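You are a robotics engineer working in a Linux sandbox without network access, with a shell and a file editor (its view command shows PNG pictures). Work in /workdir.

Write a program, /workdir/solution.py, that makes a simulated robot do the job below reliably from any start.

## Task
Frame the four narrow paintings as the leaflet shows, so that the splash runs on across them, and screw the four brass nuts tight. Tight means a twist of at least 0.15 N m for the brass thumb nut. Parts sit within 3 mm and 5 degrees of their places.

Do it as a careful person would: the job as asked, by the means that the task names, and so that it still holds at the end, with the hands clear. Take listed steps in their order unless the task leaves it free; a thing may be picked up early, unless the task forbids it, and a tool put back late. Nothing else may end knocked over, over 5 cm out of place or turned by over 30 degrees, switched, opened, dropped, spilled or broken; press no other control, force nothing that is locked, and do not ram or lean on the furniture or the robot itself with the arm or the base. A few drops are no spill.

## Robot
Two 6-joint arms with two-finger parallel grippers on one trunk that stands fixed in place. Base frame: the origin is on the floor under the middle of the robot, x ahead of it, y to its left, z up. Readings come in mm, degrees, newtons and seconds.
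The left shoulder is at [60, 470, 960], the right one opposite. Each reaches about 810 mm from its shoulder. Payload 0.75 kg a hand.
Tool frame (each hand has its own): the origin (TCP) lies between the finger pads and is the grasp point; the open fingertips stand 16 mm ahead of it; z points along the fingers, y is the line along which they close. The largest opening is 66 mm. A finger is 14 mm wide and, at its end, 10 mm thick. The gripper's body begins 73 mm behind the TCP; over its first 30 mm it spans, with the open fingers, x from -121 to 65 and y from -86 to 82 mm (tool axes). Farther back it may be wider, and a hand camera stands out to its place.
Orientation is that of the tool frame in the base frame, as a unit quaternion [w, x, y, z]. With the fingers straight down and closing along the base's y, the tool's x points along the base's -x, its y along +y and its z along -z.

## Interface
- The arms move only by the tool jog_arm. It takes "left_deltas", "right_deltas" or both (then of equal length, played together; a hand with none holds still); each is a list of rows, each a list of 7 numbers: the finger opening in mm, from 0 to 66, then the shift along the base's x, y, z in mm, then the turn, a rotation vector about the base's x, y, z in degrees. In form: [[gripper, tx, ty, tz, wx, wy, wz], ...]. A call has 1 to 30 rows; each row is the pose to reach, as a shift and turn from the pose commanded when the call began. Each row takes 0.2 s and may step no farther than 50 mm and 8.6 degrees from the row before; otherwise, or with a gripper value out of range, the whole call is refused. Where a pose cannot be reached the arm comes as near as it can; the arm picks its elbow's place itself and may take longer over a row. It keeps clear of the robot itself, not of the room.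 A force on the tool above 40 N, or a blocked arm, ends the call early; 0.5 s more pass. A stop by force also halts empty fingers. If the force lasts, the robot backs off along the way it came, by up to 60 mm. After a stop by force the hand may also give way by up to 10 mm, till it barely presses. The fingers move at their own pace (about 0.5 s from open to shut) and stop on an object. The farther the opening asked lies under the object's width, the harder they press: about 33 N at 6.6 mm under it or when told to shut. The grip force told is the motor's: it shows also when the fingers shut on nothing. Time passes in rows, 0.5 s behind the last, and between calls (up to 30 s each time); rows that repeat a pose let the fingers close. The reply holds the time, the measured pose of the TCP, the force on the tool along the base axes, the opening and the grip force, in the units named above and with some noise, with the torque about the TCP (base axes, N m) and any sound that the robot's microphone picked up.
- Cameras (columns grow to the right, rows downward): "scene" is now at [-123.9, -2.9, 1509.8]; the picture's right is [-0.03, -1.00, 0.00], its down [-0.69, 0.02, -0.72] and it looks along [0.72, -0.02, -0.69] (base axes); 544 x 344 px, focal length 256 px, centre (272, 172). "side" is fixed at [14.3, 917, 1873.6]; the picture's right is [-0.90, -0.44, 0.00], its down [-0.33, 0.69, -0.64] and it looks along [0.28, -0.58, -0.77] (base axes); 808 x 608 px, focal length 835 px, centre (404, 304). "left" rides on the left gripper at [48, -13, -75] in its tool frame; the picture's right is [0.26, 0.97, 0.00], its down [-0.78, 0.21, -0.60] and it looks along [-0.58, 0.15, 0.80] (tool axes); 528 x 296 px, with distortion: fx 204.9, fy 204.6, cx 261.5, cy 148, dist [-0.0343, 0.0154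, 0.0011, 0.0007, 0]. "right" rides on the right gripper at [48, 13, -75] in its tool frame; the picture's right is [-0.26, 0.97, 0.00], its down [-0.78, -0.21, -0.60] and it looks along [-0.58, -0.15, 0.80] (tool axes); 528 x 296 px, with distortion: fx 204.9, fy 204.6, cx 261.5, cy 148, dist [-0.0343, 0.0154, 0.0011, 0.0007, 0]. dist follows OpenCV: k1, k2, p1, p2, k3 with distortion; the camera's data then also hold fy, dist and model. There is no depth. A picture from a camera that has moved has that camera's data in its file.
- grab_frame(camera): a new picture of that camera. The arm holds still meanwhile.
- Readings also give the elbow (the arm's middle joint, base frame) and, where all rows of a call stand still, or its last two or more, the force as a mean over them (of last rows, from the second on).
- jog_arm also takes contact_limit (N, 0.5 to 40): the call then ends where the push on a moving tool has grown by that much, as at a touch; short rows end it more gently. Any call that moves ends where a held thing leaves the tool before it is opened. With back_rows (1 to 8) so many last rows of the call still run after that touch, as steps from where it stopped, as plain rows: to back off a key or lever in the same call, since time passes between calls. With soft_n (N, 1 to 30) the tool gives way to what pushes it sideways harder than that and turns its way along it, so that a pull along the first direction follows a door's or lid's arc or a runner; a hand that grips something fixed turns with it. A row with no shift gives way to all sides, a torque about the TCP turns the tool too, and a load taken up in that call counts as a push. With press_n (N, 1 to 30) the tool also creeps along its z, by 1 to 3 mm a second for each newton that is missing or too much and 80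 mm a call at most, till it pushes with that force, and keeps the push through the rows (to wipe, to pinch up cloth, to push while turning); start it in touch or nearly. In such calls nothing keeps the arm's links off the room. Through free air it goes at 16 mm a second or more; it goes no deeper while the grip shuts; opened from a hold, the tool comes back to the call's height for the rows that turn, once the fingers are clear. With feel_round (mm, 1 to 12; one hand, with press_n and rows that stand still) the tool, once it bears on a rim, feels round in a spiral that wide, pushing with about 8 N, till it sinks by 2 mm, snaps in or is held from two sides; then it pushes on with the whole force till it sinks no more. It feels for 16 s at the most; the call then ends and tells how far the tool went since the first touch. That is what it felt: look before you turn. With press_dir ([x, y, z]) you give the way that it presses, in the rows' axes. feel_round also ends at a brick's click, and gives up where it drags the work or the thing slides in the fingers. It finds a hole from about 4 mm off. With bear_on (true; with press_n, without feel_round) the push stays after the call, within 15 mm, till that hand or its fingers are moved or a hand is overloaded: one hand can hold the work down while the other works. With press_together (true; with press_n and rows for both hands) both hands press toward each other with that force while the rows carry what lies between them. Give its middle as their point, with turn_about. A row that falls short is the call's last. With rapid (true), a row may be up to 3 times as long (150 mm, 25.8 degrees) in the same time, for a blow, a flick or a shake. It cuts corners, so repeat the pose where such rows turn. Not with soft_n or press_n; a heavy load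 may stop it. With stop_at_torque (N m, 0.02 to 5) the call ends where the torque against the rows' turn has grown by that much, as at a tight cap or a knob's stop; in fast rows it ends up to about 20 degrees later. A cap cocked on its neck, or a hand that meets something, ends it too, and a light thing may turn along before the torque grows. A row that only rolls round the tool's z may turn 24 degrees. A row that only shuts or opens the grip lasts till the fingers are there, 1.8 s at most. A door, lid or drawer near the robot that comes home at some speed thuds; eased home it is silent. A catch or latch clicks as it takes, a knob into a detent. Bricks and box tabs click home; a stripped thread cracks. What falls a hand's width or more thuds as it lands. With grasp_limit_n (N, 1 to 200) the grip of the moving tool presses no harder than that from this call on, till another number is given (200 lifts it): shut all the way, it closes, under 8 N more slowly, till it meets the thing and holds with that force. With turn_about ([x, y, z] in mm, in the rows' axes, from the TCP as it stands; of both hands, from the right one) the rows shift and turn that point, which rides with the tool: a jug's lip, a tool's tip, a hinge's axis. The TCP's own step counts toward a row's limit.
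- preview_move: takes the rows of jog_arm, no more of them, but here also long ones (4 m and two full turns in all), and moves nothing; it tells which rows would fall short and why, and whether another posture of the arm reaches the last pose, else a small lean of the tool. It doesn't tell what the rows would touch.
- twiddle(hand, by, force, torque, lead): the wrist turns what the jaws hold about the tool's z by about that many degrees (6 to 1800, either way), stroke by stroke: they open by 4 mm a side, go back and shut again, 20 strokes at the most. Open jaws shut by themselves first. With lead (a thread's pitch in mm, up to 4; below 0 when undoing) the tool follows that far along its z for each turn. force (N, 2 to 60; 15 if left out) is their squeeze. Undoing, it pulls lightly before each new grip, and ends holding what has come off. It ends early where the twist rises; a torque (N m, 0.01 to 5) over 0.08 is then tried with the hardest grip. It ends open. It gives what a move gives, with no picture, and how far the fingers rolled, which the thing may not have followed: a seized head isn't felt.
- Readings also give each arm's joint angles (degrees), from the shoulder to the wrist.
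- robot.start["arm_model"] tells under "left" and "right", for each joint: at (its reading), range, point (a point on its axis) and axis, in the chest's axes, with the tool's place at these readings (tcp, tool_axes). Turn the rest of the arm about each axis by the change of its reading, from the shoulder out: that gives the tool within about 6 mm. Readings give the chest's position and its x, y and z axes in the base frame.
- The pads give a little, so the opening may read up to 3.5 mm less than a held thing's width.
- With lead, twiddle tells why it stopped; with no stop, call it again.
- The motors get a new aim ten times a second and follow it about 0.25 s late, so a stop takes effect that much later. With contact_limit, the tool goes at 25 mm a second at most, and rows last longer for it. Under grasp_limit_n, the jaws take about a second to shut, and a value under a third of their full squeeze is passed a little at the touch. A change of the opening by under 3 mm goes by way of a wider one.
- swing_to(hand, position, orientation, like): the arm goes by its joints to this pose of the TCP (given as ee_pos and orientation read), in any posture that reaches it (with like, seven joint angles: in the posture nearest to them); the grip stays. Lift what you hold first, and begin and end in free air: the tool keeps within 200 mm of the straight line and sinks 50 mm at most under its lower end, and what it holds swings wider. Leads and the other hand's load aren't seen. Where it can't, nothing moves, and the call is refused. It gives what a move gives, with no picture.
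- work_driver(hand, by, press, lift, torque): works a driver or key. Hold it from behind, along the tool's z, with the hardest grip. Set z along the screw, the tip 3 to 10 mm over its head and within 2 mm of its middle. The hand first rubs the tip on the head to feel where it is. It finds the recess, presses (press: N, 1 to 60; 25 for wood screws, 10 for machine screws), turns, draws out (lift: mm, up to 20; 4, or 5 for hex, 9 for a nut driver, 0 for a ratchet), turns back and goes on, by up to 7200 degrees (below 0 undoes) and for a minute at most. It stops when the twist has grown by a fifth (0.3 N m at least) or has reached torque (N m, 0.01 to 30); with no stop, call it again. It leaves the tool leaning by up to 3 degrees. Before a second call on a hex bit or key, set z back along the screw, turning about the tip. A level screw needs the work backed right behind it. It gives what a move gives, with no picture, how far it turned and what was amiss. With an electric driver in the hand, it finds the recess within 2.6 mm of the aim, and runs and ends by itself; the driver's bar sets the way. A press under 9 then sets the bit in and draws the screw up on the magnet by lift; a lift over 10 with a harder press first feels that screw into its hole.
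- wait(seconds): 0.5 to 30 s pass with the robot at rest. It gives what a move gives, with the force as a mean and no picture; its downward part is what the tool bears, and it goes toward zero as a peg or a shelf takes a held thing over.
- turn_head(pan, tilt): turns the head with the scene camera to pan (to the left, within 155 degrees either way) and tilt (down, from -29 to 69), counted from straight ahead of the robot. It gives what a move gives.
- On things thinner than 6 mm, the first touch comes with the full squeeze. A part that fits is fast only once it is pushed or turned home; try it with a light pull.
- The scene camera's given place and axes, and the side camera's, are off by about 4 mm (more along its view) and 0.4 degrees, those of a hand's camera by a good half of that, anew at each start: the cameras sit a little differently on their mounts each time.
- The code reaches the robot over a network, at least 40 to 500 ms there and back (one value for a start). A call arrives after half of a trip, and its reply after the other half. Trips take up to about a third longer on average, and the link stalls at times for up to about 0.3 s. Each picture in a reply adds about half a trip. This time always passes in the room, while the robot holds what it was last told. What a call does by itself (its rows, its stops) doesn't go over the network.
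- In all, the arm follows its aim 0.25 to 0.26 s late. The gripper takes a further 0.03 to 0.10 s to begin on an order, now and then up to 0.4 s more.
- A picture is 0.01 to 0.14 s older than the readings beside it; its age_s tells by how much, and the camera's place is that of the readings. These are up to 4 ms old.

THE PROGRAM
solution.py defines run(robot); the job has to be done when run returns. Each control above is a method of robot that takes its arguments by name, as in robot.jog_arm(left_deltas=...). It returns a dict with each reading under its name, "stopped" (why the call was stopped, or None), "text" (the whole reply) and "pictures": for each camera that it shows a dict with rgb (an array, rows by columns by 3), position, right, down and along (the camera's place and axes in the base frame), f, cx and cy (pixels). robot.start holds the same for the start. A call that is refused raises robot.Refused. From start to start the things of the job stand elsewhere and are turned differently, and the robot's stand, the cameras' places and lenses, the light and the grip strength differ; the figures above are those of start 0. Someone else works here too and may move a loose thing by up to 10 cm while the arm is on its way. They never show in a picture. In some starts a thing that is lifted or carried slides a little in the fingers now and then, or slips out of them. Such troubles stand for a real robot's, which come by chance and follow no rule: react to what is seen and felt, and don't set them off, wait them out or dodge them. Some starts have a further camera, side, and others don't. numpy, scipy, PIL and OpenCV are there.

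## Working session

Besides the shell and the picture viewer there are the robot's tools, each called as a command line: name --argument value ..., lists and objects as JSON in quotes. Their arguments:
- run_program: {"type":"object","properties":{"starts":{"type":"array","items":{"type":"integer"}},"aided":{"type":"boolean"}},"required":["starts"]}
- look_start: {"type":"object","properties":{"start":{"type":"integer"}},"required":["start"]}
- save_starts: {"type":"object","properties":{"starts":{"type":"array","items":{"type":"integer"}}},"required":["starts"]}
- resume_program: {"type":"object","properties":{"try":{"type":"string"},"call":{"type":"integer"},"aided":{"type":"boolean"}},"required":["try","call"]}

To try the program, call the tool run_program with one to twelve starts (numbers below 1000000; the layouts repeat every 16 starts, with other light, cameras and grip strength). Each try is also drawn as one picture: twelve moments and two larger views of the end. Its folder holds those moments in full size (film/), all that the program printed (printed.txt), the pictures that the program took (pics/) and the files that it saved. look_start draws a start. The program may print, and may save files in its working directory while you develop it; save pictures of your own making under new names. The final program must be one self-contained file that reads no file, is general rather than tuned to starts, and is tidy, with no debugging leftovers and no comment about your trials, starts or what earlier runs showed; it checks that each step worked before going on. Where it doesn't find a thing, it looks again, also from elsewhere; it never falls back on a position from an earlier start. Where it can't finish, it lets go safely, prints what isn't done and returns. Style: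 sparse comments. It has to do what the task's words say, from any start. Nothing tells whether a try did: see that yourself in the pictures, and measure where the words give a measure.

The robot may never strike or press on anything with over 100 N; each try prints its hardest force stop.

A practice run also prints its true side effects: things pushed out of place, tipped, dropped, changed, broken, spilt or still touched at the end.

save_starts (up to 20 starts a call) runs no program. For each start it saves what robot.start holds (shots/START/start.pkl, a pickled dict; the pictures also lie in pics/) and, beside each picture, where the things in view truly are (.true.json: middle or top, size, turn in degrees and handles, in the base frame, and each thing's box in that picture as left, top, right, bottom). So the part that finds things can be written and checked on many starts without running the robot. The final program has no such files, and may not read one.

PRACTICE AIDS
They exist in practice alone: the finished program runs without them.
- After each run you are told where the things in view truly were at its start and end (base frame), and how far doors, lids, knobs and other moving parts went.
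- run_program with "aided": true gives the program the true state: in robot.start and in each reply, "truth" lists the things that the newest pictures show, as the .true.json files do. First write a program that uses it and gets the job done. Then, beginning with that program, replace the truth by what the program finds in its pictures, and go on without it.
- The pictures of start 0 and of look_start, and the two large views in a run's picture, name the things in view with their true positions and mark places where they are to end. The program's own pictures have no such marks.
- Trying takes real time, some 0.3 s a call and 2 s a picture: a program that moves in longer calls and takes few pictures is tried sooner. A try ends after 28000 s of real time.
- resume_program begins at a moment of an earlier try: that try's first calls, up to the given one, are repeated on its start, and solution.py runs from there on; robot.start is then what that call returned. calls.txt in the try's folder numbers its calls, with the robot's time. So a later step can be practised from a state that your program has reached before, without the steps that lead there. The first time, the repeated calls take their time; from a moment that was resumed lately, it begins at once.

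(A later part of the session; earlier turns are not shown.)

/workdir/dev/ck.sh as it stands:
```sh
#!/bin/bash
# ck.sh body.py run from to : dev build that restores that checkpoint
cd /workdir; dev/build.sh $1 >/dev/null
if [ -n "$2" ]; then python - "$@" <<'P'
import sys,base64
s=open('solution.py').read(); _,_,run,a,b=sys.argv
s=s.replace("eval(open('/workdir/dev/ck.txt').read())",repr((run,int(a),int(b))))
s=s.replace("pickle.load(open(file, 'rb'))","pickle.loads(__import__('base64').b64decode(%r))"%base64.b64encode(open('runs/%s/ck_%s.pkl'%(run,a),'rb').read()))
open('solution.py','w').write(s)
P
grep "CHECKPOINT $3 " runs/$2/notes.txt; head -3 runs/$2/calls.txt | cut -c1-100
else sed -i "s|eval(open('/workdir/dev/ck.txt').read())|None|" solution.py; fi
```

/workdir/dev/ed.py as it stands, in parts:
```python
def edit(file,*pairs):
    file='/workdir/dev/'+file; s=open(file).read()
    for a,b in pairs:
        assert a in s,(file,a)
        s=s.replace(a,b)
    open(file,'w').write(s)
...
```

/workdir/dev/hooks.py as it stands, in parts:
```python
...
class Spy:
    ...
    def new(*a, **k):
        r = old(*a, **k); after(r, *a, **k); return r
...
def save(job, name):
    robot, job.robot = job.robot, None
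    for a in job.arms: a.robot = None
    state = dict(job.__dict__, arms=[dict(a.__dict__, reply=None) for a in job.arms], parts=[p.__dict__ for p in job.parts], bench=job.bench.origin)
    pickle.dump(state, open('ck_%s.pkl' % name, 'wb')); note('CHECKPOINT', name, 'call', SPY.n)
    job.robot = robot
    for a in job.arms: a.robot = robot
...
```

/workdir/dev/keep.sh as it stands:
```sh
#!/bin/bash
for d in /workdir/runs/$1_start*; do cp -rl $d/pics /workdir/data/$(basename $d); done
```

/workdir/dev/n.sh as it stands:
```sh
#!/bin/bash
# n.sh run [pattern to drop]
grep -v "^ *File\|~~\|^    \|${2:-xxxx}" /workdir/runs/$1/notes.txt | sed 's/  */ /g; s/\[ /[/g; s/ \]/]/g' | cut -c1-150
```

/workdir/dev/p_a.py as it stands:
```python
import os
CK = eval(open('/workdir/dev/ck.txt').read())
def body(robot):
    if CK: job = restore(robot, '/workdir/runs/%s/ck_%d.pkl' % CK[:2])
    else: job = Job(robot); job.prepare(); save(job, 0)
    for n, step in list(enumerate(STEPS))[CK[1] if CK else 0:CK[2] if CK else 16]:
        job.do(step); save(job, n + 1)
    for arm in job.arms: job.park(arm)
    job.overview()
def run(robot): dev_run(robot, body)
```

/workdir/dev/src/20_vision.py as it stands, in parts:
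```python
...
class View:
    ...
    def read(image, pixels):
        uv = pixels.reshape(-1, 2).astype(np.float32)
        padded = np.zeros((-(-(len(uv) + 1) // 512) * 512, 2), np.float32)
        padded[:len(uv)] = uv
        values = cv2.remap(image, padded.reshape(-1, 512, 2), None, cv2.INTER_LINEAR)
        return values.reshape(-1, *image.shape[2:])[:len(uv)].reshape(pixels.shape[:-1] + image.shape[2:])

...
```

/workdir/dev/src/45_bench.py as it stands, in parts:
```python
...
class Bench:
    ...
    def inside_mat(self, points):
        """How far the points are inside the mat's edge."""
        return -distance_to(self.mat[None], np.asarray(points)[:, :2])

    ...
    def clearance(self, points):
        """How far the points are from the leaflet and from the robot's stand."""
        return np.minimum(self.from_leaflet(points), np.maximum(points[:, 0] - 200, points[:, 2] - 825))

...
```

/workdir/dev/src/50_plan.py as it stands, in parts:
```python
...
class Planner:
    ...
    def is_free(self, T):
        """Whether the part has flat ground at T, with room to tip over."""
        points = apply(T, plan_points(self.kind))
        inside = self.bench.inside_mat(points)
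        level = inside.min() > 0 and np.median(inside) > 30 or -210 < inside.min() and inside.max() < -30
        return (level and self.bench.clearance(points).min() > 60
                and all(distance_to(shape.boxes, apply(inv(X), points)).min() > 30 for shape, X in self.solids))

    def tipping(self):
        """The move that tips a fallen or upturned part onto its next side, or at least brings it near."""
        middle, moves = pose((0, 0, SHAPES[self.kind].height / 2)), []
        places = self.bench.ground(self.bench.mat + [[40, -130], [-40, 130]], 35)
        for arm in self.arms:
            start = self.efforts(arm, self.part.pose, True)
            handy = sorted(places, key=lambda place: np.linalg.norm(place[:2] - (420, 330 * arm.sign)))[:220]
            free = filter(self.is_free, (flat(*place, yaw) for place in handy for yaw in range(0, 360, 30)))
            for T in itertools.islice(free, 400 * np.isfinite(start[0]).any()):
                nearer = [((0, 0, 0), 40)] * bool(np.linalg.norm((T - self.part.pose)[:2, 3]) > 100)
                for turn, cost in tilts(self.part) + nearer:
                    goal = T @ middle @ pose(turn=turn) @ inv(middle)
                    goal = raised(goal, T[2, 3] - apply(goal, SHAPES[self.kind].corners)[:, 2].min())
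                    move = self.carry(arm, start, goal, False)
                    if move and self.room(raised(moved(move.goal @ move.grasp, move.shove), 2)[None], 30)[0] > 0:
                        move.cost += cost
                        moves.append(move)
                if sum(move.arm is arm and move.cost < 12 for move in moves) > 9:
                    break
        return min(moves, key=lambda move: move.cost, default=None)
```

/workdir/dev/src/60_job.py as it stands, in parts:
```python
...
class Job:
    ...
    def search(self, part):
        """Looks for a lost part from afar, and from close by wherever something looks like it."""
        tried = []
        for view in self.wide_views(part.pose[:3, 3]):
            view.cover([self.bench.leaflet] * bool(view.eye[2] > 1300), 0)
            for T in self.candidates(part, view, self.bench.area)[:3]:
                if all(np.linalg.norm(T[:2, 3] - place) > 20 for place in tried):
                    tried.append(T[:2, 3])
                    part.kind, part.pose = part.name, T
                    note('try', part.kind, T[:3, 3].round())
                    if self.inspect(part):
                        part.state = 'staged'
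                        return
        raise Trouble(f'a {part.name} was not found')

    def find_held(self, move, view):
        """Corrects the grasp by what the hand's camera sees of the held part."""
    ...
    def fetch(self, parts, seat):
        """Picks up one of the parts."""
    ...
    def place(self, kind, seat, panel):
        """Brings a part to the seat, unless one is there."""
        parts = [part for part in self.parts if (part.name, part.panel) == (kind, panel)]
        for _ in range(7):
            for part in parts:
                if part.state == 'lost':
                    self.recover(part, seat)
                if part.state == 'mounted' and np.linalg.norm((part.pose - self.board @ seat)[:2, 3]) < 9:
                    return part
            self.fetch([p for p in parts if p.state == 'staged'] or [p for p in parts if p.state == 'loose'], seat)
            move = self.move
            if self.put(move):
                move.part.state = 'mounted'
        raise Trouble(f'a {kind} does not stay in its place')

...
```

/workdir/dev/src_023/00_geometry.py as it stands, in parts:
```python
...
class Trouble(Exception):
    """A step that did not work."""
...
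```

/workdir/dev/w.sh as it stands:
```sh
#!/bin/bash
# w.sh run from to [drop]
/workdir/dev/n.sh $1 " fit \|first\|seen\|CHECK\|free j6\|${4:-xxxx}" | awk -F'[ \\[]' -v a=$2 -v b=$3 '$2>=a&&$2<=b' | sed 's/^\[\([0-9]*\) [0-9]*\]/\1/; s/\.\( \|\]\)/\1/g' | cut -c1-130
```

```bash
cd /workdir; ls runs/026_start57/ runs/026_start57/film | head -40; dev/w.sh 026_start57 103 125 | head -30; ls shots | head -30
```

```text
runs/026_start57/:
calls.txt
ck_0.pkl
film
film.png
log.pkl
notes.txt
pics
printed.txt
solution.py

runs/026_start57/film:
00_0s.png
01_20s.png
02_47s.png
03_75s.png
04_128s.png
05_162s.png
06_226s.png
07_288s.png
08_361s.png
09_516s.png
10_719s.png
11_819s.png
103 => False short rail y150 true [589 -577 750] y150 t90
103 rival fallen short rail m0.97 e0.96
103 => True fallen short rail y150 true [589 -577 750] y150 t90
103 RESULT [589 -577 750] y150 t90 fallen short rail
103 TRIAL long rail 1
106 => True long rail y89 true [552 -5 758] y-90 t0
106 => True long rail y89 true [602 -5 758] y-90 t0
108 => True long rail y89 true [552 -5 758] y-90 t0
110 grip 19.2 [1.5 -0.1 -0.5]
110 forced long rail left>(436,554,747,180) p0 o115 r15 c13 at [546 -12 745] 47.0
121 => False fallen long rail y180 true [602 -5 758] y-90 t0
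121 rival long rail m0.21 e0.13
121 => False fallen long rail y180 true [602 -5 758] y-90 t0
121 RESULT [602 -5 758] y-90 t0 fallen long rail
125 try long rail [481 329 762]
0
1
10
11
12
13
14
15
2
3
4
5
6
7
8
9
```

```bash
cd /workdir; python - <<'E'
from PIL import Image
import glob
a=[Image.open('runs/026_start57/film/'+f) for f in ('06_226s.png','07_288s.png','08_361s.png')]
print(a[0].size)
s=Image.open(sorted(glob.glob('shots/9/*scene.png')+glob.glob('shots/9/pics/*scene.png'))[0]); print(s.size)
W=600; a=[i.resize((W,int(i.size[1]*W/i.size[0]))) for i in a+[s]]
m=Image.new('RGB',(2*W,a[0].size[1]*2))
for k,i in enumerate(a): m.paste(i,(k%2*W,k//2*a[0].size[1]))
m.save('pics/m.png')
E
```

```text
(640, 400)
(544, 344)
```

View /workdir/pics/m.png

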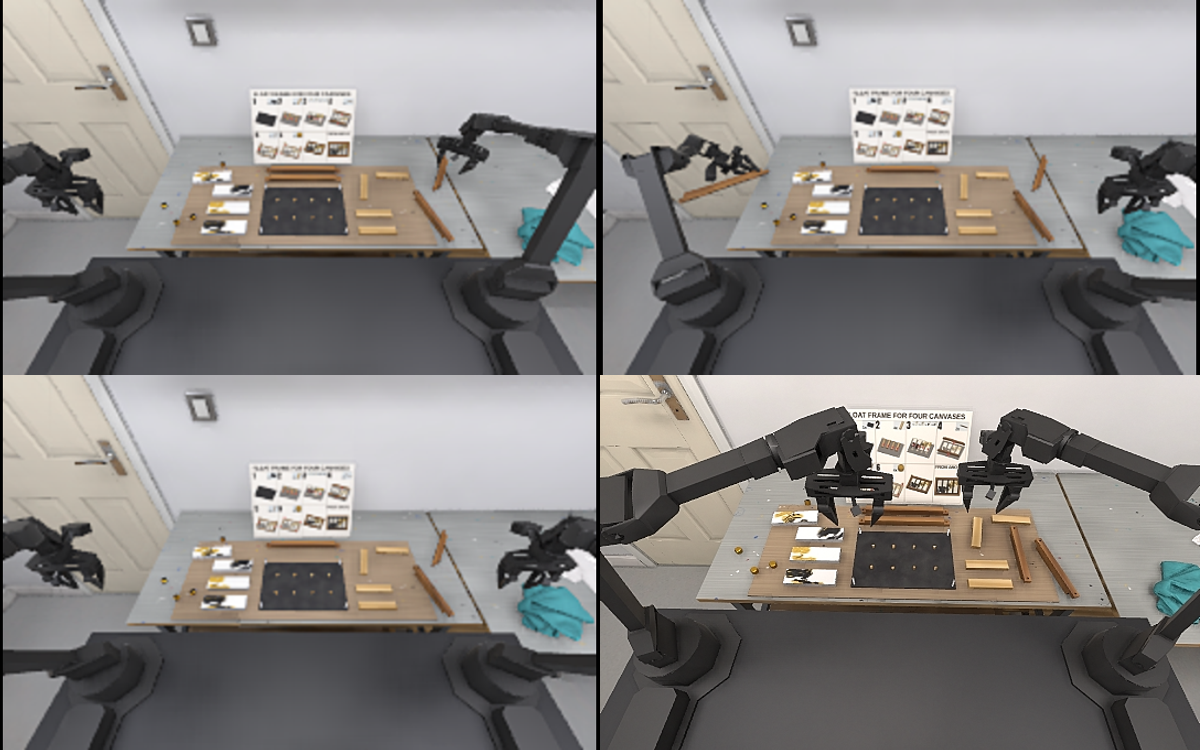

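```bash
cd /workdir; python - <<'E'
exec(open('dev/ed.py').read())
edit('src/50_plan.py',
("""        inside = self.bench.inside_mat(points)
        level = inside.min() > 0 and np.median(inside) > 30 or -210 < inside.min() and inside.max() < -30
        return (level and self.bench.clearance(points).min() > 60
""","""        inside = self.bench.inside_mat(points)
        return (inside.min() > 0 and np.median(inside) > 30 and self.bench.clearance(points).min() > 60
"""),
("self.bench.mat + [[40, -130], [-40, 130]], 35)","self.bench.mat + [[40], [-30]], 30)"))
edit('src/60_job.py',
("""                        return
        raise Trouble(f'a {part.name} was not found')
""","""                        return
"""),
("""            self.fetch([p for p in parts if p.state == 'staged'] or [p for p in parts if p.state == 'loose'], seat)
""","""            ready = [p for p in parts if p.state == 'staged'] or [p for p in parts if p.state == 'loose']
            if not ready:
                raise Trouble(f'a {kind} was not found')
            self.fetch(ready, seat)
"""))
E
dev/ck.sh p_a.py; python -c "import solution"; df -h /workdir | tail -1
```

```text
/dev/vda        252G  3.3G   78G   5% /
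```

run_program --starts '[97,104,109,103,111,107,110,100,102,105,106,108]' --aided true

```text
start 97: the program ran to its end; ended at 1088 s after 533 calls; force stops 0; side effects: none; picture: runs/027_start97/film.png
truly, at the start (base frame, mm): frame backboard middle [403.0, -5.0, 765.0], turned -90.0 degrees; mounting block middle [313.0, -260.0, 753.0], turned -90.0 degrees; narrow painting middle [489.0, 270.0, 754.0], turned 0.0 degrees; mounting block middle [428.0, -320.0, 753.0], turned 2.0 degrees; narrow painting middle [301.0, 248.0, 754.0], turned -12.0 degrees; mounting block middle [459.0, -510.0, 751.0], turned -121.0 degrees; narrow painting middle [630.0, 299.0, 754.0], turned -152.0 degrees; mounting block middle [584.0, -256.0, 753.0], turned 119.0 degrees; narrow painting middle [406.0, 270.0, 754.0], turned 0.0 degrees; long frame rail middle [552.0, -5.0, 758.0], turned -90.0 degrees; short frame rail middle [423.0, -368.0, 758.0], turned 0.0 degrees; long frame rail middle [602.0, -5.0, 758.0], turned -90.0 degrees; short frame rail middle [423.0, -420.0, 758.0], turned 0.0 degrees; brass thumb nut middle [629.0, 415.0, 754.0], turned -162.0 degrees; brass thumb nut middle [420.0, 471.0, 748.0], turned -59.0 degrees; brass thumb nut middle [369.0, 470.0, 748.0], turned 47.0 degrees
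truly, at the end (base frame, mm): frame backboard middle [403.0, -4.0, 765.0], turned -89.0 degrees; mounting block middle [401.0, 93.0, 759.0], turned 1.0 degrees; narrow painting middle [401.0, 93.0, 763.0], turned -88.0 degrees; mounting block middle [402.0, 28.0, 759.0], turned 1.0 degrees; narrow painting middle [402.0, 28.0, 763.0], turned -88.0 degrees; mounting block middle [404.0, -37.0, 759.0], turned -179.0 degrees; narrow painting middle [404.0, -37.0, 763.0], turned -89.0 degrees; mounting block middle [405.0, -102.0, 759.0], turned -179.0 degrees; narrow painting middle [405.0, -102.0, 763.0], turned -89.0 degrees; long frame rail middle [306.0, -6.0, 764.0], turned -89.0 degrees; short frame rail middle [407.0, -149.0, 764.0], turned 1.0 degrees; long frame rail middle [500.0, -2.0, 764.0], turned -89.0 degrees; short frame rail middle [400.0, 140.0, 764.0], turned -179.0 degrees; brass thumb nut middle [629.0, 415.0, 754.0], turned -162.0 degrees; brass thumb nut middle [497.0, 142.0, 784.0], turned -129.0 degrees; brass thumb nut middle [369.0, 470.0, 748.0], turned 47.0 degrees
')
<run_path>.Trouble: no nut can be reached
calls 533 sim 1088 real 2596

start 104: the program ran to its end; ended at 1814 s after 564 calls; force stops 0; side effects: none; picture: runs/027_start104/film.png
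truly, at the start (base frame, mm): frame backboard middle [403.0, -105.0, 765.0], turned -90.0 degrees; mounting block middle [313.0, -360.0, 753.0], turned -90.0 degrees; narrow painting middle [475.0, 376.0, 752.0], turned -11.0 degrees; mounting block middle [381.0, -382.0, 753.0], turned -73.0 degrees; narrow painting middle [323.0, 170.0, 754.0], turned -180.0 degrees; mounting block middle [449.0, -360.0, 753.0], turned -90.0 degrees; narrow painting middle [624.0, 214.0, 754.0], turned -17.0 degrees; mounting block middle [426.0, -635.0, 747.0], turned 150.0 degrees; narrow painting middle [441.0, 203.0, 754.0], turned -12.0 degrees; long frame rail middle [552.0, -105.0, 758.0], turned -90.0 degrees; short frame rail middle [581.0, -372.0, 758.0], turned 18.0 degrees; long frame rail middle [602.0, -105.0, 758.0], turned -90.0 degrees; short frame rail middle [423.0, -520.0, 758.0], turned 0.0 degrees; brass thumb nut middle [567.0, 96.0, 754.0], turned 178.0 degrees; brass thumb nut middle [346.0, 401.0, 748.0], turned 67.0 degrees; brass thumb nut middle [302.0, 389.0, 748.0], turned -53.0 degrees
truly, at the end (base frame, mm): frame backboard middle [394.0, -71.0, 765.0], turned -85.0 degrees; mounting block middle [391.0, -39.0, 759.0], turned -175.0 degrees; narrow painting middle [385.0, 26.0, 763.0], turned -85.0 degrees; mounting block middle [397.0, -104.0, 759.0], turned 5.0 degrees; narrow painting middle [391.0, -39.0, 763.0], turned -85.0 degrees; mounting block middle [403.0, -168.0, 759.0], turned 5.0 degrees; narrow painting middle [397.0, -104.0, 763.0], turned -85.0 degrees; mounting block middle [385.0, 26.0, 759.0], turned -175.0 degrees; narrow painting middle [403.0, -169.0, 763.0], turned -85.0 degrees; long frame rail middle [297.0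, -80.0, 764.0], turned -85.0 degrees; short frame rail middle [407.0, -215.0, 764.0], turned 5.0 degrees; long frame rail middle [491.0, -62.0, 764.0], turned -85.0 degrees; short frame rail middle [380.0, 73.0, 764.0], turned 5.0 degrees; brass thumb nut middle [567.0, 97.0, 754.0], turned 178.0 degrees; brass thumb nut middle [346.0, 401.0, 748.0], turned 67.0 degrees; brass thumb nut middle [302.0, 389.0, 748.0], turned -53.0 degrees
run_path>.Trouble: a nut is not where it was
calls 564 sim 1814 real 5232

start 109: the program ran to its end; ended at 1435 s after 703 calls; force stops 0; side effects: none; picture: runs/027_start109/film.png
truly, at the start (base frame, mm): frame backboard middle [453.0, 45.0, 765.0], turned -90.0 degrees; mounting block middle [388.0, -180.0, 753.0], turned -36.0 degrees; narrow painting middle [539.0, 320.0, 754.0], turned 0.0 degrees; mounting block middle [647.0, -201.0, 753.0], turned -110.0 degrees; narrow painting middle [576.0, 531.0, 752.0], turned 5.0 degrees; mounting block middle [499.0, -210.0, 753.0], turned -90.0 degrees; narrow painting middle [661.0, 342.0, 754.0], turned 128.0 degrees; mounting block middle [567.0, -210.0, 753.0], turned -90.0 degrees; narrow painting middle [456.0, 320.0, 754.0], turned 0.0 degrees; long frame rail middle [602.0, 45.0, 758.0], turned -90.0 degrees; short frame rail middle [473.0, -318.0, 758.0], turned 0.0 degrees; long frame rail middle [652.0, 45.0, 758.0], turned -90.0 degrees; short frame rail middle [414.0, -449.0, 756.0], turned 64.0 degrees; brass thumb nut middle [666.0, 447.0, 754.0], turned -106.0 degrees; brass thumb nut middle [475.0, 482.0, 754.0], turned 122.0 degrees; brass thumb nut middle [382.0, 365.0, 754.0], turned -64.0 degrees
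truly, at the end (base frame, mm): frame backboard middle [463.0, 7.0, 765.0], turned -97.0 degrees; mounting block middle [467.0, 39.0, 759.0], turned 174.0 degrees; narrow painting middle [474.0, 103.0, 763.0], turned -96.0 degrees; mounting block middle [452.0, -90.0, 759.0], turned 173.0 degrees; narrow painting middle [467.0, 39.0, 763.0], turned -96.0 degrees; mounting block middle [474.0, 104.0, 759.0], turned -6.0 degrees; narrow painting middle [460.0, -26.0, 763.0], turned -97.0 degrees; mounting block middle [460.0, -26.0, 759.0], turned 173.0 degrees; narrow painting middle [452.0, -90.0, 763.0], turned -97.0 degrees; long frame rail middle [366.0, 17.0, 764.0], turned -97.0 degrees; short frame rail middle [447.0, -137.0, 764.0], turned -7.0 degrees; long frame rail middle [560.0, -4.0, 764.0], turned -96.0 degrees; short frame rail middle [479.0, 150.0, 764.0], turned 174.0 degrees; brass thumb nut middle [350.0, -126.0, 784.0], turned 172.0 degrees; brass thumb nut middle [576.0, 139.0, 784.0], turned 62.0 degrees; brass thumb nut middle [383.0, 161.0, 784.0], turned -102.0 degrees
calls 703 sim 1435 real 4098

start 103: the program ran to its end; ended at 1798 s after 653 calls; force stops 0; side effects: none; picture: runs/027_start103/film.png
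truly, at the start (base frame, mm): frame backboard middle [403.0, -55.0, 765.0], turned -90.0 degrees; mounting block middle [313.0, -310.0, 753.0], turned -90.0 degrees; narrow painting middle [489.0, 220.0, 754.0], turned 0.0 degrees; mounting block middle [411.0, -318.0, 753.0], turned -48.0 degrees; narrow painting middle [323.0, 220.0, 754.0], turned -180.0 degrees; mounting block middle [392.0, -582.0, 747.0], turned -32.0 degrees; narrow painting middle [484.0, 462.0, 748.0], turned 121.0 degrees; mounting block middle [599.0, -342.0, 753.0], turned 59.0 degrees; narrow painting middle [406.0, 220.0, 754.0], turned 0.0 degrees; long frame rail middle [543.0, 111.0, 758.0], turned 88.0 degrees; short frame rail middle [423.0, -418.0, 758.0], turned 0.0 degrees; long frame rail middle [602.0, -55.0, 758.0], turned -90.0 degrees; short frame rail middle [423.0, -470.0, 758.0], turned 0.0 degrees; brass thumb nut middle [739.0, 263.0, 748.0], turned -7.0 degrees; brass thumb nut middle [592.0, 136.0, 754.0], turned 116.0 degrees; brass thumb nut middle [508.0, 362.0, 754.0], turned 165.0 degrees
truly, at the end (base frame, mm): frame backboard middle [399.0, -41.0, 765.0], turned -89.0 degrees; mounting block middle [400.0, -74.0, 759.0], turned -179.0 degrees; narrow painting middle [397.0, 56.0, 763.0], turned -89.0 degrees; mounting block middle [401.0, -139.0, 759.0], turned 1.0 degrees; narrow painting middle [398.0, -9.0, 763.0], turned -89.0 degrees; mounting block middle [398.0, -9.0, 759.0], turned 1.0 degrees; narrow painting middle [399.0, -74.0, 763.0], turned -89.0 degrees; mounting block middle [397.0, 56.0, 759.0], turned 1.0 degrees; narrow painting middle [400.0, -139.0, 763.0], turned -89.0 degrees; long frame rail middle [301.0, -43.0, 764.0],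 turned 91.0 degrees; short frame rail middle [402.0, -185.0, 764.0], turned 1.0 degrees; long frame rail middle [496.0, -39.0, 764.0], turned -89.0 degrees; short frame rail middle [396.0, 104.0, 764.0], turned -179.0 degrees; brass thumb nut middle [305.0, -188.0, 784.0], turned -153.0 degrees; brass thumb nut middle [299.0, 101.0, 784.0], turned 86.0 degrees; brass thumb nut middle [499.0, -184.0, 784.0], turned 89.0 degrees
calls 653 sim 1797 real 5394

start 111: the program ran to its end; ended at 1395 s after 620 calls; force stops 0; side effects: none; picture: runs/027_start111/film.png
truly, at the start (base frame, mm): frame backboard middle [403.0, 45.0, 765.0], turned -90.0 degrees; mounting block middle [313.0, -210.0, 753.0], turned -90.0 degrees; narrow painting middle [688.0, 364.0, 748.0], turned 7.0 degrees; mounting block middle [381.0, -210.0, 753.0], turned -90.0 degrees; narrow painting middle [323.0, 320.0, 754.0], turned -180.0 degrees; mounting block middle [582.0, -198.0, 753.0], turned -105.0 degrees; narrow painting middle [529.0, 312.0, 754.0], turned 71.0 degrees; mounting block middle [517.0, -210.0, 753.0], turned -90.0 degrees; narrow painting middle [406.0, 320.0, 754.0], turned 0.0 degrees; long frame rail middle [552.0, 45.0, 758.0], turned -90.0 degrees; short frame rail middle [423.0, -318.0, 758.0], turned 0.0 degrees; long frame rail middle [602.0, 45.0, 758.0], turned -90.0 degrees; short frame rail middle [453.0, -386.0, 758.0], turned 1.0 degrees; brass thumb nut middle [393.0, 568.0, 748.0], turned -158.0 degrees; brass thumb nut middle [442.0, 545.0, 748.0], turned -143.0 degrees; brass thumb nut middle [342.0, 537.0, 748.0], turned 172.0 degrees
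truly, at the end (base frame, mm): frame backboard middle [404.0, 45.0, 765.0], turned -91.0 degrees; mounting block middle [405.0, 143.0, 759.0], turned 179.0 degrees; narrow painting middle [405.0, 143.0, 763.0], turned -91.0 degrees; mounting block middle [403.0, 13.0, 759.0], turned 179.0 degrees; narrow painting middle [404.0, 78.0, 763.0], turned -91.0 degrees; mounting block middle [404.0, 78.0, 759.0], turned 179.0 degrees; narrow painting middle [404.0, 12.0, 763.0], turned -91.0 degrees; narrow painting middle [403.0, -52.0, 763.0], turned -91.0 degrees; long frame rail middle [307.0, 47.0, 764.0], turned -91.0 degrees; short frame rail middle [402.0, -99.0, 764.0], turned -1.0 degrees; long frame rail middle [501.0, 44.0, 764.0], turned -91.0 degrees; short frame rail middle [406.0, 190.0, 764.0], turned 179.0 degrees; brass thumb nut middle [305.0, -98.0, 784.0], turned 70.0 degrees; brass thumb nut middle [309.0, 191.0, 784.0], turned 129.0 degrees; brass thumb nut middle [503.0, 188.0, 784.0], turned 95.0 degrees; teal t-shirt middle [300.0, -795.0, 762.0]
calls 620 sim 1395 real 3678

start 107: the program ran to its end; ended at 1361 s after 648 calls; force stops 0; side effects: none; picture: runs/027_start107/film.png
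truly, at the start (base frame, mm): frame backboard middle [403.0, 95.0, 765.0], turned -90.0 degrees; mounting block middle [313.0, -160.0, 753.0], turned -90.0 degrees; narrow painting middle [489.0, 370.0, 754.0], turned 0.0 degrees; mounting block middle [381.0, -160.0, 753.0], turned -90.0 degrees; narrow painting middle [324.0, 392.0, 754.0], turned 175.0 degrees; mounting block middle [449.0, -160.0, 753.0], turned -90.0 degrees; narrow painting middle [572.0, 370.0, 754.0], turned -180.0 degrees; mounting block middle [548.0, -144.0, 753.0], turned -122.0 degrees; narrow painting middle [406.0, 370.0, 754.0], turned 0.0 degrees; long frame rail middle [552.0, 95.0, 758.0], turned -90.0 degrees; short frame rail middle [423.0, -268.0, 758.0], turned 0.0 degrees; long frame rail middle [602.0, 95.0, 758.0], turned -90.0 degrees; short frame rail middle [430.0, -366.0, 757.0], turned -14.0 degrees; brass thumb nut middle [337.0, 578.0, 748.0], turned 165.0 degrees; brass thumb nut middle [482.0, 585.0, 748.0], turned 147.0 degrees; brass thumb nut middle [641.0, 343.0, 751.0], turned 88.0 degrees
truly, at the end (base frame, mm): frame backboard middle [398.0, 65.0, 765.0], turned -98.0 degrees; mounting block middle [411.0, 162.0, 759.0], turned -8.0 degrees; narrow painting middle [411.0, 162.0, 763.0], turned -98.0 degrees; mounting block middle [384.0, -31.0, 759.0], turned 172.0 degrees; narrow painting middle [403.0, 97.0, 763.0], turned -98.0 degrees; mounting block middle [402.0, 97.0, 759.0], turned -8.0 degrees; narrow painting middle [393.0, 33.0, 763.0], turned -98.0 degrees; mounting block middle [393.0, 33.0, 759.0], turned 172.0 degrees; narrow painting middle [385.0, -31.0, 763.0], turned -98.0 degrees; long frame rail middle [301.0, 79.0, 764.0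], turned -98.0 degrees; short frame rail middle [378.0, -78.0, 764.0], turned -8.0 degrees; long frame rail middle [494.0, 52.0, 764.0], turned -98.0 degrees; short frame rail middle [418.0, 208.0, 764.0], turned 172.0 degrees; brass thumb nut middle [474.0, -91.0, 784.0], turned 24.0 degrees; brass thumb nut middle [514.0, 195.0, 784.0], turned 78.0 degrees; brass thumb nut middle [282.0, -65.0, 784.0], turned -67.0 degrees
calls 648 sim 1361 real 3757

start 110: the program ran to its end; ended at 1512 s after 561 calls; force stops 0; side effects: none; picture: runs/027_start110/film.png
truly, at the start (base frame, mm): frame backboard middle [403.0, -5.0, 765.0], turned -90.0 degrees; mounting block middle [313.0, -260.0, 753.0], turned -90.0 degrees; narrow painting middle [489.0, 270.0, 754.0], turned 0.0 degrees; mounting block middle [381.0, -260.0, 753.0], turned -90.0 degrees; narrow painting middle [323.0, 270.0, 754.0], turned -180.0 degrees; mounting block middle [474.0, -282.0, 753.0], turned 11.0 degrees; narrow painting middle [597.0, 340.0, 754.0], turned -154.0 degrees; mounting block middle [498.0, -508.0, 747.0], turned 21.0 degrees; narrow painting middle [406.0, 270.0, 754.0], turned 0.0 degrees; long frame rail middle [552.0, -5.0, 758.0], turned -90.0 degrees; short frame rail middle [423.0, -368.0, 758.0], turned 0.0 degrees; long frame rail middle [602.0, -5.0, 758.0], turned -90.0 degrees; short frame rail middle [423.0, -420.0, 758.0], turned 0.0 degrees; brass thumb nut middle [306.0, 406.0, 754.0], turned -113.0 degrees; brass thumb nut middle [330.0, 500.0, 748.0], turned 125.0 degrees; brass thumb nut middle [461.0, 452.0, 752.0], turned -5.0 degrees
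truly, at the end (base frame, mm): frame backboard middle [406.0, 3.0, 765.0], turned -90.0 degrees; mounting block middle [406.0, -30.0, 759.0], turned 179.0 degrees; narrow painting middle [407.0, 100.0, 763.0], turned -91.0 degrees; mounting block middle [407.0, 100.0, 759.0], turned 179.0 degrees; narrow painting middle [406.0, 34.0, 763.0], turned -90.0 degrees; mounting block middle [406.0, -95.0, 759.0], turned -1.0 degrees; narrow painting middle [406.0, -30.0, 763.0], turned -91.0 degrees; mounting block middle [407.0, 35.0, 759.0], turned 180.0 degrees; narrow painting middle [406.0, -95.0, 763.0], turned -91.0 degrees; long frame rail middle [309.0, 3.0, 764.0], turned -90.0 degrees; short frame rail middle [405.0, -142.0, 764.0], turned 0.0 degrees; long frame rail middle [504.0, 2.0, 764.0], turned -90.0 degrees; short frame rail middle [407.0, 147.0, 764.0], turned 180.0 degrees; brass thumb nut middle [642.0, 190.0, 751.0], turned 1.0 degrees; brass thumb nut middle [330.0, 500.0, 748.0], turned 125.0 degrees; brass thumb nut middle [461.0, 452.0, 752.0], turned -6.0 degrees
')
<run_path>.Trouble: no nut can be reached
calls 561 sim 1512 real 3066

start 100: the program ran to its end; ended at 1662 s after 722 calls; force stops 0; side effects: none; picture: runs/027_start100/film.png
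truly, at the start (base frame, mm): frame backboard middle [403.0, -5.0, 765.0], turned -90.0 degrees; mounting block middle [313.0, -260.0, 753.0], turned -90.0 degrees; narrow painting middle [489.0, 270.0, 754.0], turned 0.0 degrees; mounting block middle [356.0, -243.0, 753.0], turned 91.0 degrees; narrow painting middle [323.0, 270.0, 754.0], turned -180.0 degrees; mounting block middle [528.0, -244.0, 753.0], turned 65.0 degrees; narrow painting middle [654.0, 362.0, 753.0], turned 77.0 degrees; mounting block middle [482.0, -529.0, 747.0], turned -160.0 degrees; narrow painting middle [406.0, 270.0, 754.0], turned 0.0 degrees; long frame rail middle [552.0, -5.0, 758.0], turned -90.0 degrees; short frame rail middle [423.0, -368.0, 758.0], turned 0.0 degrees; long frame rail middle [602.0, -5.0, 758.0], turned -90.0 degrees; short frame rail middle [423.0, -420.0, 758.0], turned 0.0 degrees; brass thumb nut middle [566.0, 176.0, 754.0], turned 170.0 degrees; brass thumb nut middle [614.0, 244.0, 754.0], turned 31.0 degrees; brass thumb nut middle [271.0, 426.0, 754.0], turned 42.0 degrees
truly, at the end (base frame, mm): frame backboard middle [389.0, -5.0, 765.0], turned -88.0 degrees; mounting block middle [390.0, -38.0, 759.0], turned -178.0 degrees; narrow painting middle [385.0, 93.0, 763.0], turned -88.0 degrees; mounting block middle [392.0, -103.0, 759.0], turned 2.0 degrees; narrow painting middle [388.0, 28.0, 763.0], turned -88.0 degrees; mounting block middle [388.0, 27.0, 759.0], turned 2.0 degrees; narrow painting middle [390.0, -37.0, 763.0], turned -88.0 degrees; mounting block middle [385.0, 92.0, 759.0], turned 2.0 degrees; narrow painting middle [392.0, -102.0, 763.0], turned -88.0 degrees; long frame rail middle [292.0, -9.0, 764.0], turned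 -88.0 degrees; short frame rail middle [394.0, -150.0, 764.0], turned 2.0 degrees; long frame rail middle [486.0, -2.0, 764.0], turned -88.0 degrees; short frame rail middle [384.0, 139.0, 764.0], turned -178.0 degrees; brass thumb nut middle [287.0, 136.0, 784.0], turned 120.0 degrees; brass thumb nut middle [297.0, -153.0, 784.0], turned -45.0 degrees; brass thumb nut middle [491.0, -146.0, 784.0], turned 64.0 degrees
calls 722 sim 1662 real 4595

start 102: the program ran to its end; ended at 778 s after 413 calls; force stops 2, the hardest at 52 N; side effects: none; picture: runs/027_start102/film.png
truly, at the start (base frame, mm): frame backboard middle [403.0, -5.0, 765.0], turned -90.0 degrees; mounting block middle [313.0, -260.0, 753.0], turned -90.0 degrees; narrow painting middle [489.0, 270.0, 754.0], turned 0.0 degrees; mounting block middle [381.0, -260.0, 753.0], turned -90.0 degrees; narrow painting middle [323.0, 270.0, 754.0], turned -180.0 degrees; mounting block middle [449.0, -260.0, 753.0], turned -90.0 degrees; narrow painting middle [574.0, 260.0, 754.0], turned 6.0 degrees; mounting block middle [545.0, -246.0, 753.0], turned -170.0 degrees; narrow painting middle [406.0, 270.0, 754.0], turned 0.0 degrees; long frame rail middle [552.0, -5.0, 758.0], turned -90.0 degrees; short frame rail middle [423.0, -368.0, 758.0], turned 0.0 degrees; long frame rail middle [602.0, -5.0, 758.0], turned -90.0 degrees; short frame rail middle [365.0, -464.0, 756.0], turned 172.0 degrees; brass thumb nut middle [426.0, 382.0, 754.0], turned -44.0 degrees; brass thumb nut middle [413.0, 522.0, 748.0], turned 58.0 degrees; brass thumb nut middle [488.0, 452.0, 752.0], turned 81.0 degrees
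truly, at the end (base frame, mm): frame backboard middle [365.0, 233.0, 765.0], turned -101.0 degrees; mounting block middle [383.0, 329.0, 759.0], turned -11.0 degrees; narrow painting middle [383.0, 328.0, 763.0], turned -101.0 degrees; mounting block middle [359.0, 201.0, 759.0], turned 169.0 degrees; narrow painting middle [371.0, 264.0, 763.0], turned -101.0 degrees; mounting block middle [347.0, 137.0, 759.0], turned 169.0 degrees; narrow painting middle [359.0, 200.0, 763.0], turned -101.0 degrees; mounting block middle [371.0, 265.0, 759.0], turned 169.0 degrees; narrow painting middle [347.0, 137.0, 763.0], turned -101.0 degrees; long frame rail middle [269.0, 250.0, 764.0], turned -101.0 degrees; short frame rail middle [429.0, -469.0, 752.0], turned -1.0 degrees; long frame rail middle [461.0, 214.0, 764.0], turned -101.0 degrees; short frame rail middle [375.0, -445.0, 758.0], turned -180.0 degrees; brass thumb nut middle [427.0, 389.0, 754.0], turned -49.0 degrees; brass thumb nut middle [413.0, 522.0, 748.0], turned 58.0 degrees; brass thumb nut middle [488.0, 453.0, 752.0], turned 81.0 degrees
>.Trouble: a short rail was not gripped well
calls 413 sim 778 real 1827

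start 105: the program ran to its end; ended at 1592 s after 631 calls; force stops 0; side effects: none; picture: runs/027_start105/film.png
truly, at the start (base frame, mm): frame backboard middle [403.0, -5.0, 765.0], turned -90.0 degrees; mounting block middle [313.0, -260.0, 753.0], turned -90.0 degrees; narrow painting middle [489.0, 270.0, 754.0], turned 0.0 degrees; mounting block middle [381.0, -260.0, 753.0], turned -90.0 degrees; narrow painting middle [323.0, 270.0, 754.0], turned -180.0 degrees; mounting block middle [512.0, -247.0, 753.0], turned 170.0 degrees; narrow painting middle [560.0, 367.0, 754.0], turned 4.0 degrees; mounting block middle [571.0, -371.0, 753.0], turned 87.0 degrees; narrow painting middle [406.0, 270.0, 754.0], turned 0.0 degrees; long frame rail middle [552.0, -5.0, 758.0], turned -90.0 degrees; short frame rail middle [423.0, -368.0, 758.0], turned 0.0 degrees; long frame rail middle [602.0, -5.0, 758.0], turned -90.0 degrees; short frame rail middle [374.0, -466.0, 757.0], turned -163.0 degrees; brass thumb nut middle [345.0, 445.0, 754.0], turned 178.0 degrees; brass thumb nut middle [423.0, 521.0, 748.0], turned -54.0 degrees; brass thumb nut middle [367.0, 394.0, 754.0], turned -45.0 degrees
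truly, at the end (base frame, mm): frame backboard middle [400.0, -2.0, 765.0], turned -92.0 degrees; mounting block middle [403.0, 96.0, 759.0], turned -2.0 degrees; narrow painting middle [404.0, 96.0, 763.0], turned -92.0 degrees; mounting block middle [399.0, -34.0, 759.0], turned 178.0 degrees; narrow painting middle [402.0, 31.0, 763.0], turned -92.0 degrees; mounting block middle [401.0, 31.0, 759.0], turned 178.0 degrees; narrow painting middle [400.0, -34.0, 763.0], turned -92.0 degrees; mounting block middle [397.0, -99.0, 759.0], turned -2.0 degrees; narrow painting middle [398.0, -99.0, 763.0], turned -92.0 degrees; long frame rail middle [303.0, 2.0, 764.0], turned -92.0 degrees; short frame rail middle [396.0, -146.0, 764.0], turned -2.0 degrees; long frame rail middle [497.0, -5.0, 764.0], turned -92.0 degrees; short frame rail middle [405.0, 143.0, 764.0], turned -2.0 degrees; brass thumb nut middle [492.0, -149.0, 784.0], turned 81.0 degrees; brass thumb nut middle [308.0, 146.0, 784.0], turned 168.0 degrees; brass thumb nut middle [502.0, 140.0, 784.0], turned -81.0 degrees
calls 631 sim 1591 real 4240

start 106: the program ran to its end; ended at 1697 s after 607 calls; force stops 0; side effects: none; picture: runs/027_start106/film.png
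truly, at the start (base frame, mm): frame backboard middle [403.0, -5.0, 765.0], turned -90.0 degrees; mounting block middle [313.0, -260.0, 753.0], turned -90.0 degrees; narrow painting middle [655.0, 334.0, 752.0], turned -167.0 degrees; mounting block middle [430.0, -246.0, 753.0], turned 98.0 degrees; narrow painting middle [323.0, 270.0, 754.0], turned -180.0 degrees; mounting block middle [612.0, -285.0, 753.0], turned -92.0 degrees; narrow painting middle [572.0, 270.0, 754.0], turned -180.0 degrees; mounting block middle [517.0, -260.0, 753.0], turned -90.0 degrees; narrow painting middle [442.0, 315.0, 754.0], turned -56.0 degrees; long frame rail middle [552.0, -5.0, 758.0], turned -90.0 degrees; short frame rail middle [376.0, -526.0, 752.0], turned 174.0 degrees; long frame rail middle [602.0, -5.0, 758.0], turned -90.0 degrees; short frame rail middle [475.0, -393.0, 758.0], turned 24.0 degrees; brass thumb nut middle [334.0, 528.0, 748.0], turned -80.0 degrees; brass thumb nut middle [362.0, 485.0, 748.0], turned -74.0 degrees; brass thumb nut middle [588.0, 489.0, 748.0], turned -136.0 degrees
truly, at the end (base frame, mm): frame backboard middle [396.0, -2.0, 765.0], turned -92.0 degrees; mounting block middle [398.0, 95.0, 759.0], turned -2.0 degrees; narrow painting middle [392.0, 95.0, 769.0], turned -91.0 degrees; mounting block middle [395.0, -34.0, 759.0], turned -2.0 degrees; narrow painting middle [397.0, 30.0, 763.0], turned -91.0 degrees; mounting block middle [393.0, -99.0, 759.0], turned 178.0 degrees; narrow painting middle [395.0, -35.0, 763.0], turned -92.0 degrees; mounting block middle [397.0, 31.0, 759.0], turned 179.0 degrees; narrow painting middle [393.0, -100.0, 763.0], turned -92.0 degrees; long frame rail middle [299.0, 1.0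, 764.0], turned -92.0 degrees; short frame rail middle [400.0, 143.0, 764.0], turned -2.0 degrees; long frame rail middle [493.0, -5.0, 764.0], turned -92.0 degrees; short frame rail middle [392.0, -147.0, 764.0], turned -2.0 degrees; brass thumb nut middle [334.0, 528.0, 748.0], turned -80.0 degrees; brass thumb nut middle [362.0, 485.0, 748.0], turned -74.0 degrees; brass thumb nut middle [497.0, 140.0, 784.0], turned 159.0 degrees
h>.FrameMoved: the frame is not where it was
calls 607 sim 1697 real 4737

start 108: the program ran to its end; ended at 1365 s after 618 calls; force stops 0; side effects: none; picture: runs/027_start108/film.png
truly, at the start (base frame, mm): frame backboard middle [403.0, -105.0, 765.0], turned -90.0 degrees; mounting block middle [469.0, -597.0, 747.0], turned 176.0 degrees; narrow painting middle [555.0, 401.0, 748.0], turned -69.0 degrees; mounting block middle [325.0, -373.0, 753.0], turned -19.0 degrees; narrow painting middle [323.0, 170.0, 754.0], turned -180.0 degrees; mounting block middle [449.0, -360.0, 753.0], turned -90.0 degrees; narrow painting middle [533.0, 183.0, 754.0], turned 13.0 degrees; mounting block middle [563.0, -378.0, 753.0], turned 53.0 degrees; narrow painting middle [406.0, 170.0, 754.0], turned 0.0 degrees; long frame rail middle [552.0, -105.0, 758.0], turned -90.0 degrees; short frame rail middle [423.0, -468.0, 758.0], turned 0.0 degrees; long frame rail middle [602.0, -105.0, 758.0], turned -90.0 degrees; short frame rail middle [423.0, -520.0, 758.0], turned 0.0 degrees; brass thumb nut middle [287.0, 319.0, 754.0], turned -18.0 degrees; brass thumb nut middle [360.0, 281.0, 754.0], turned -38.0 degrees; brass thumb nut middle [420.0, 283.0, 754.0], turned 13.0 degrees
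truly, at the end (base frame, mm): frame backboard middle [401.0, -71.0, 765.0], turned -84.0 degrees; mounting block middle [391.0, 25.0, 759.0], turned -174.0 degrees; narrow painting middle [391.0, 25.0, 763.0], turned -84.0 degrees; mounting block middle [398.0, -39.0, 759.0], turned 6.0 degrees; narrow painting middle [398.0, -40.0, 763.0], turned -84.0 degrees; mounting block middle [411.0, -169.0, 759.0], turned -174.0 degrees; narrow painting middle [404.0, -104.0, 763.0], turned -84.0 degrees; mounting block middle [405.0, -104.0, 759.0], turned 6.0 degrees; narrow painting middle [412.0, -169.0, 763.0], turned -84.0 degrees; long frame rail middle [305.0, -81.0, 764.0], turned -84.0 degrees; short frame rail middle [386.0, 72.0, 764.0], turned 6.0 degrees; long frame rail middle [497.0, -61.0, 764.0], turned -84.0 degrees; short frame rail middle [416.0, -215.0, 764.0], turned 6.0 degrees; brass thumb nut middle [320.0, -225.0, 784.0], turned -84.0 degrees; brass thumb nut middle [513.0, -205.0, 784.0], turned -121.0 degrees; brass thumb nut middle [483.0, 82.0, 784.0], turned -71.0 degrees
calls 618 sim 1365 real 3895
```

```bash
cd /workdir; dev/keep.sh 027; for s in 97 104 110 102 106 109 103 111 107 100 105 108; do echo == $s; grep -h "TROUB\|STOP j" runs/027_start$s/notes.txt | cut -c1-110 | head -14; done
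```

```text
== 97
[482 961] TROUBLE no nut can be reached
[493 992] TROUBLE no nut can be reached
[499 1006] TROUBLE no nut can be reached
[505 1021] TROUBLE no nut can be reached
[511 1035] TROUBLE no nut can be reached
[517 1049] TROUBLE no nut can be reached
[523 1063] TROUBLE no nut can be reached
[529 1078] TROUBLE no nut can be reached
== 104
[407 914] TROUBLE a nut was not gripped well
[431 1054] TROUBLE a nut was not gripped well
[471 1325] TROUBLE a nut was not gripped well
[497 1447] TROUBLE a nut was not gripped well
[511 1498] TROUBLE a nut was not gripped well
[532 1607] TROUBLE a nut was not gripped well
[546 1681] TROUBLE a nut is not where it was
[560 1785] TROUBLE a nut is not where it was
== 110
[47 114] TROUBLE a block was not gripped well
[100 214] STOP jog_arm stopped in row 9 (right hand): the held thing left the tool; the commanded pose is now 
[100 214] TROUBLE the right arm stopped in row 9 (right hand): the held thing left the tool; the commanded pos
[162 332] STOP jog_arm stopped in row 8 (right hand): the held thing left the tool; the commanded pose is now 
[162 332] TROUBLE the right arm stopped in row 8 (right hand): the held thing left the tool; the commanded pos
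[450 900] TROUBLE a nut is not where it was
[472 1020] TROUBLE a nut is not where it was
[489 1111] TROUBLE a nut is not where it was
[511 1254] TROUBLE a nut could not be made out
[536 1446] TROUBLE a nut could not be made out
[545 1469] TROUBLE no nut can be reached
[551 1484] TROUBLE no nut can be reached
[557 1499] TROUBLE no nut can be reached
== 102
[301 519] TROUBLE the frame is not where it was
[302 552] STOP jog_arm stopped in row 15 (right hand): the force on the tool passed its limit at 52 N (the rea
[302 552] TROUBLE in withdraw the right arm stopped in row 15 (right hand): the force on the tool passed its l
[320 596] TROUBLE a short rail was not gripped well
[334 624] STOP jog_arm stopped in row 6 (right hand): the force on the tool passed its limit at 40 N (the read
[334 624] TROUBLE the right arm stopped in row 6 (right hand): the force on the tool passed its limit at 40 N 
[346 651] TROUBLE a short rail was not gripped well
[361 680] TROUBLE a short rail was not gripped well
[376 709] TROUBLE a short rail was not gripped well
[392 740] TROUBLE a short rail was not gripped well
[408 770] TROUBLE a short rail was not gripped well
== 106
[277 504] TROUBLE a long rail slipped from the fingers
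[299 548] TROUBLE a long rail was not gripped well
[508 1114] STOP jog_arm stopped in row 18 (left hand): the held thing left the tool; the commanded pose is now
[512 1118] TROUBLE the left arm stopped in row 18 (left hand): the held thing left the tool; the commanded pos
[524 1195] TROUBLE the frame is not where it was
[537 1272] TROUBLE the frame is not where it was
[550 1350] TROUBLE the frame is not where it was
[563 1427] TROUBLE the frame is not where it was
[576 1505] TROUBLE the frame is not where it was
[589 1582] TROUBLE the frame is not where it was
[602 1659] TROUBLE the frame is not where it was
== 109
== 103
[385 834] TROUBLE a short rail does not go in
[467 1147] STOP jog_arm stopped in row 8 (left hand): the held thing left the tool; the commanded pose is now 
[467 1147] TROUBLE the left arm stopped in row 8 (left hand): the held thing left the tool; the commanded pose
== 111
[297 545] STOP jog_arm stopped in row 8 (right hand): the held thing left the tool; the commanded pose is now 
[297 545] TROUBLE the right arm stopped in row 8 (right hand): the held thing left the tool; the commanded pos
== 107
[68 144] TROUBLE no block can be reached
== 100
[49 113] STOP jog_arm stopped in row 8 (right hand): the held thing left the tool; the commanded pose is now t
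[49 113] TROUBLE the right arm stopped in row 8 (right hand): the held thing left the tool; the commanded pose
[317 662] STOP jog_arm stopped in row 4 (right hand): the held thing left the tool; the commanded pose is now 
[317 662] TROUBLE the right arm stopped in row 4 (right hand): the held thing left the tool; the commanded pos
== 105
== 108
[55 114] STOP jog_arm stopped in row 5 (right hand): the held thing left the tool; the commanded pose is now t
[55 114] TROUBLE the right arm stopped in row 5 (right hand): the held thing left the tool; the commanded pose
[218 401] STOP jog_arm stopped in row 8 (left hand): the held thing left the tool; the commanded pose is now t
[218 401] TROUBLE the left arm stopped in row 8 (left hand): the held thing left the tool; the commanded pose 
```

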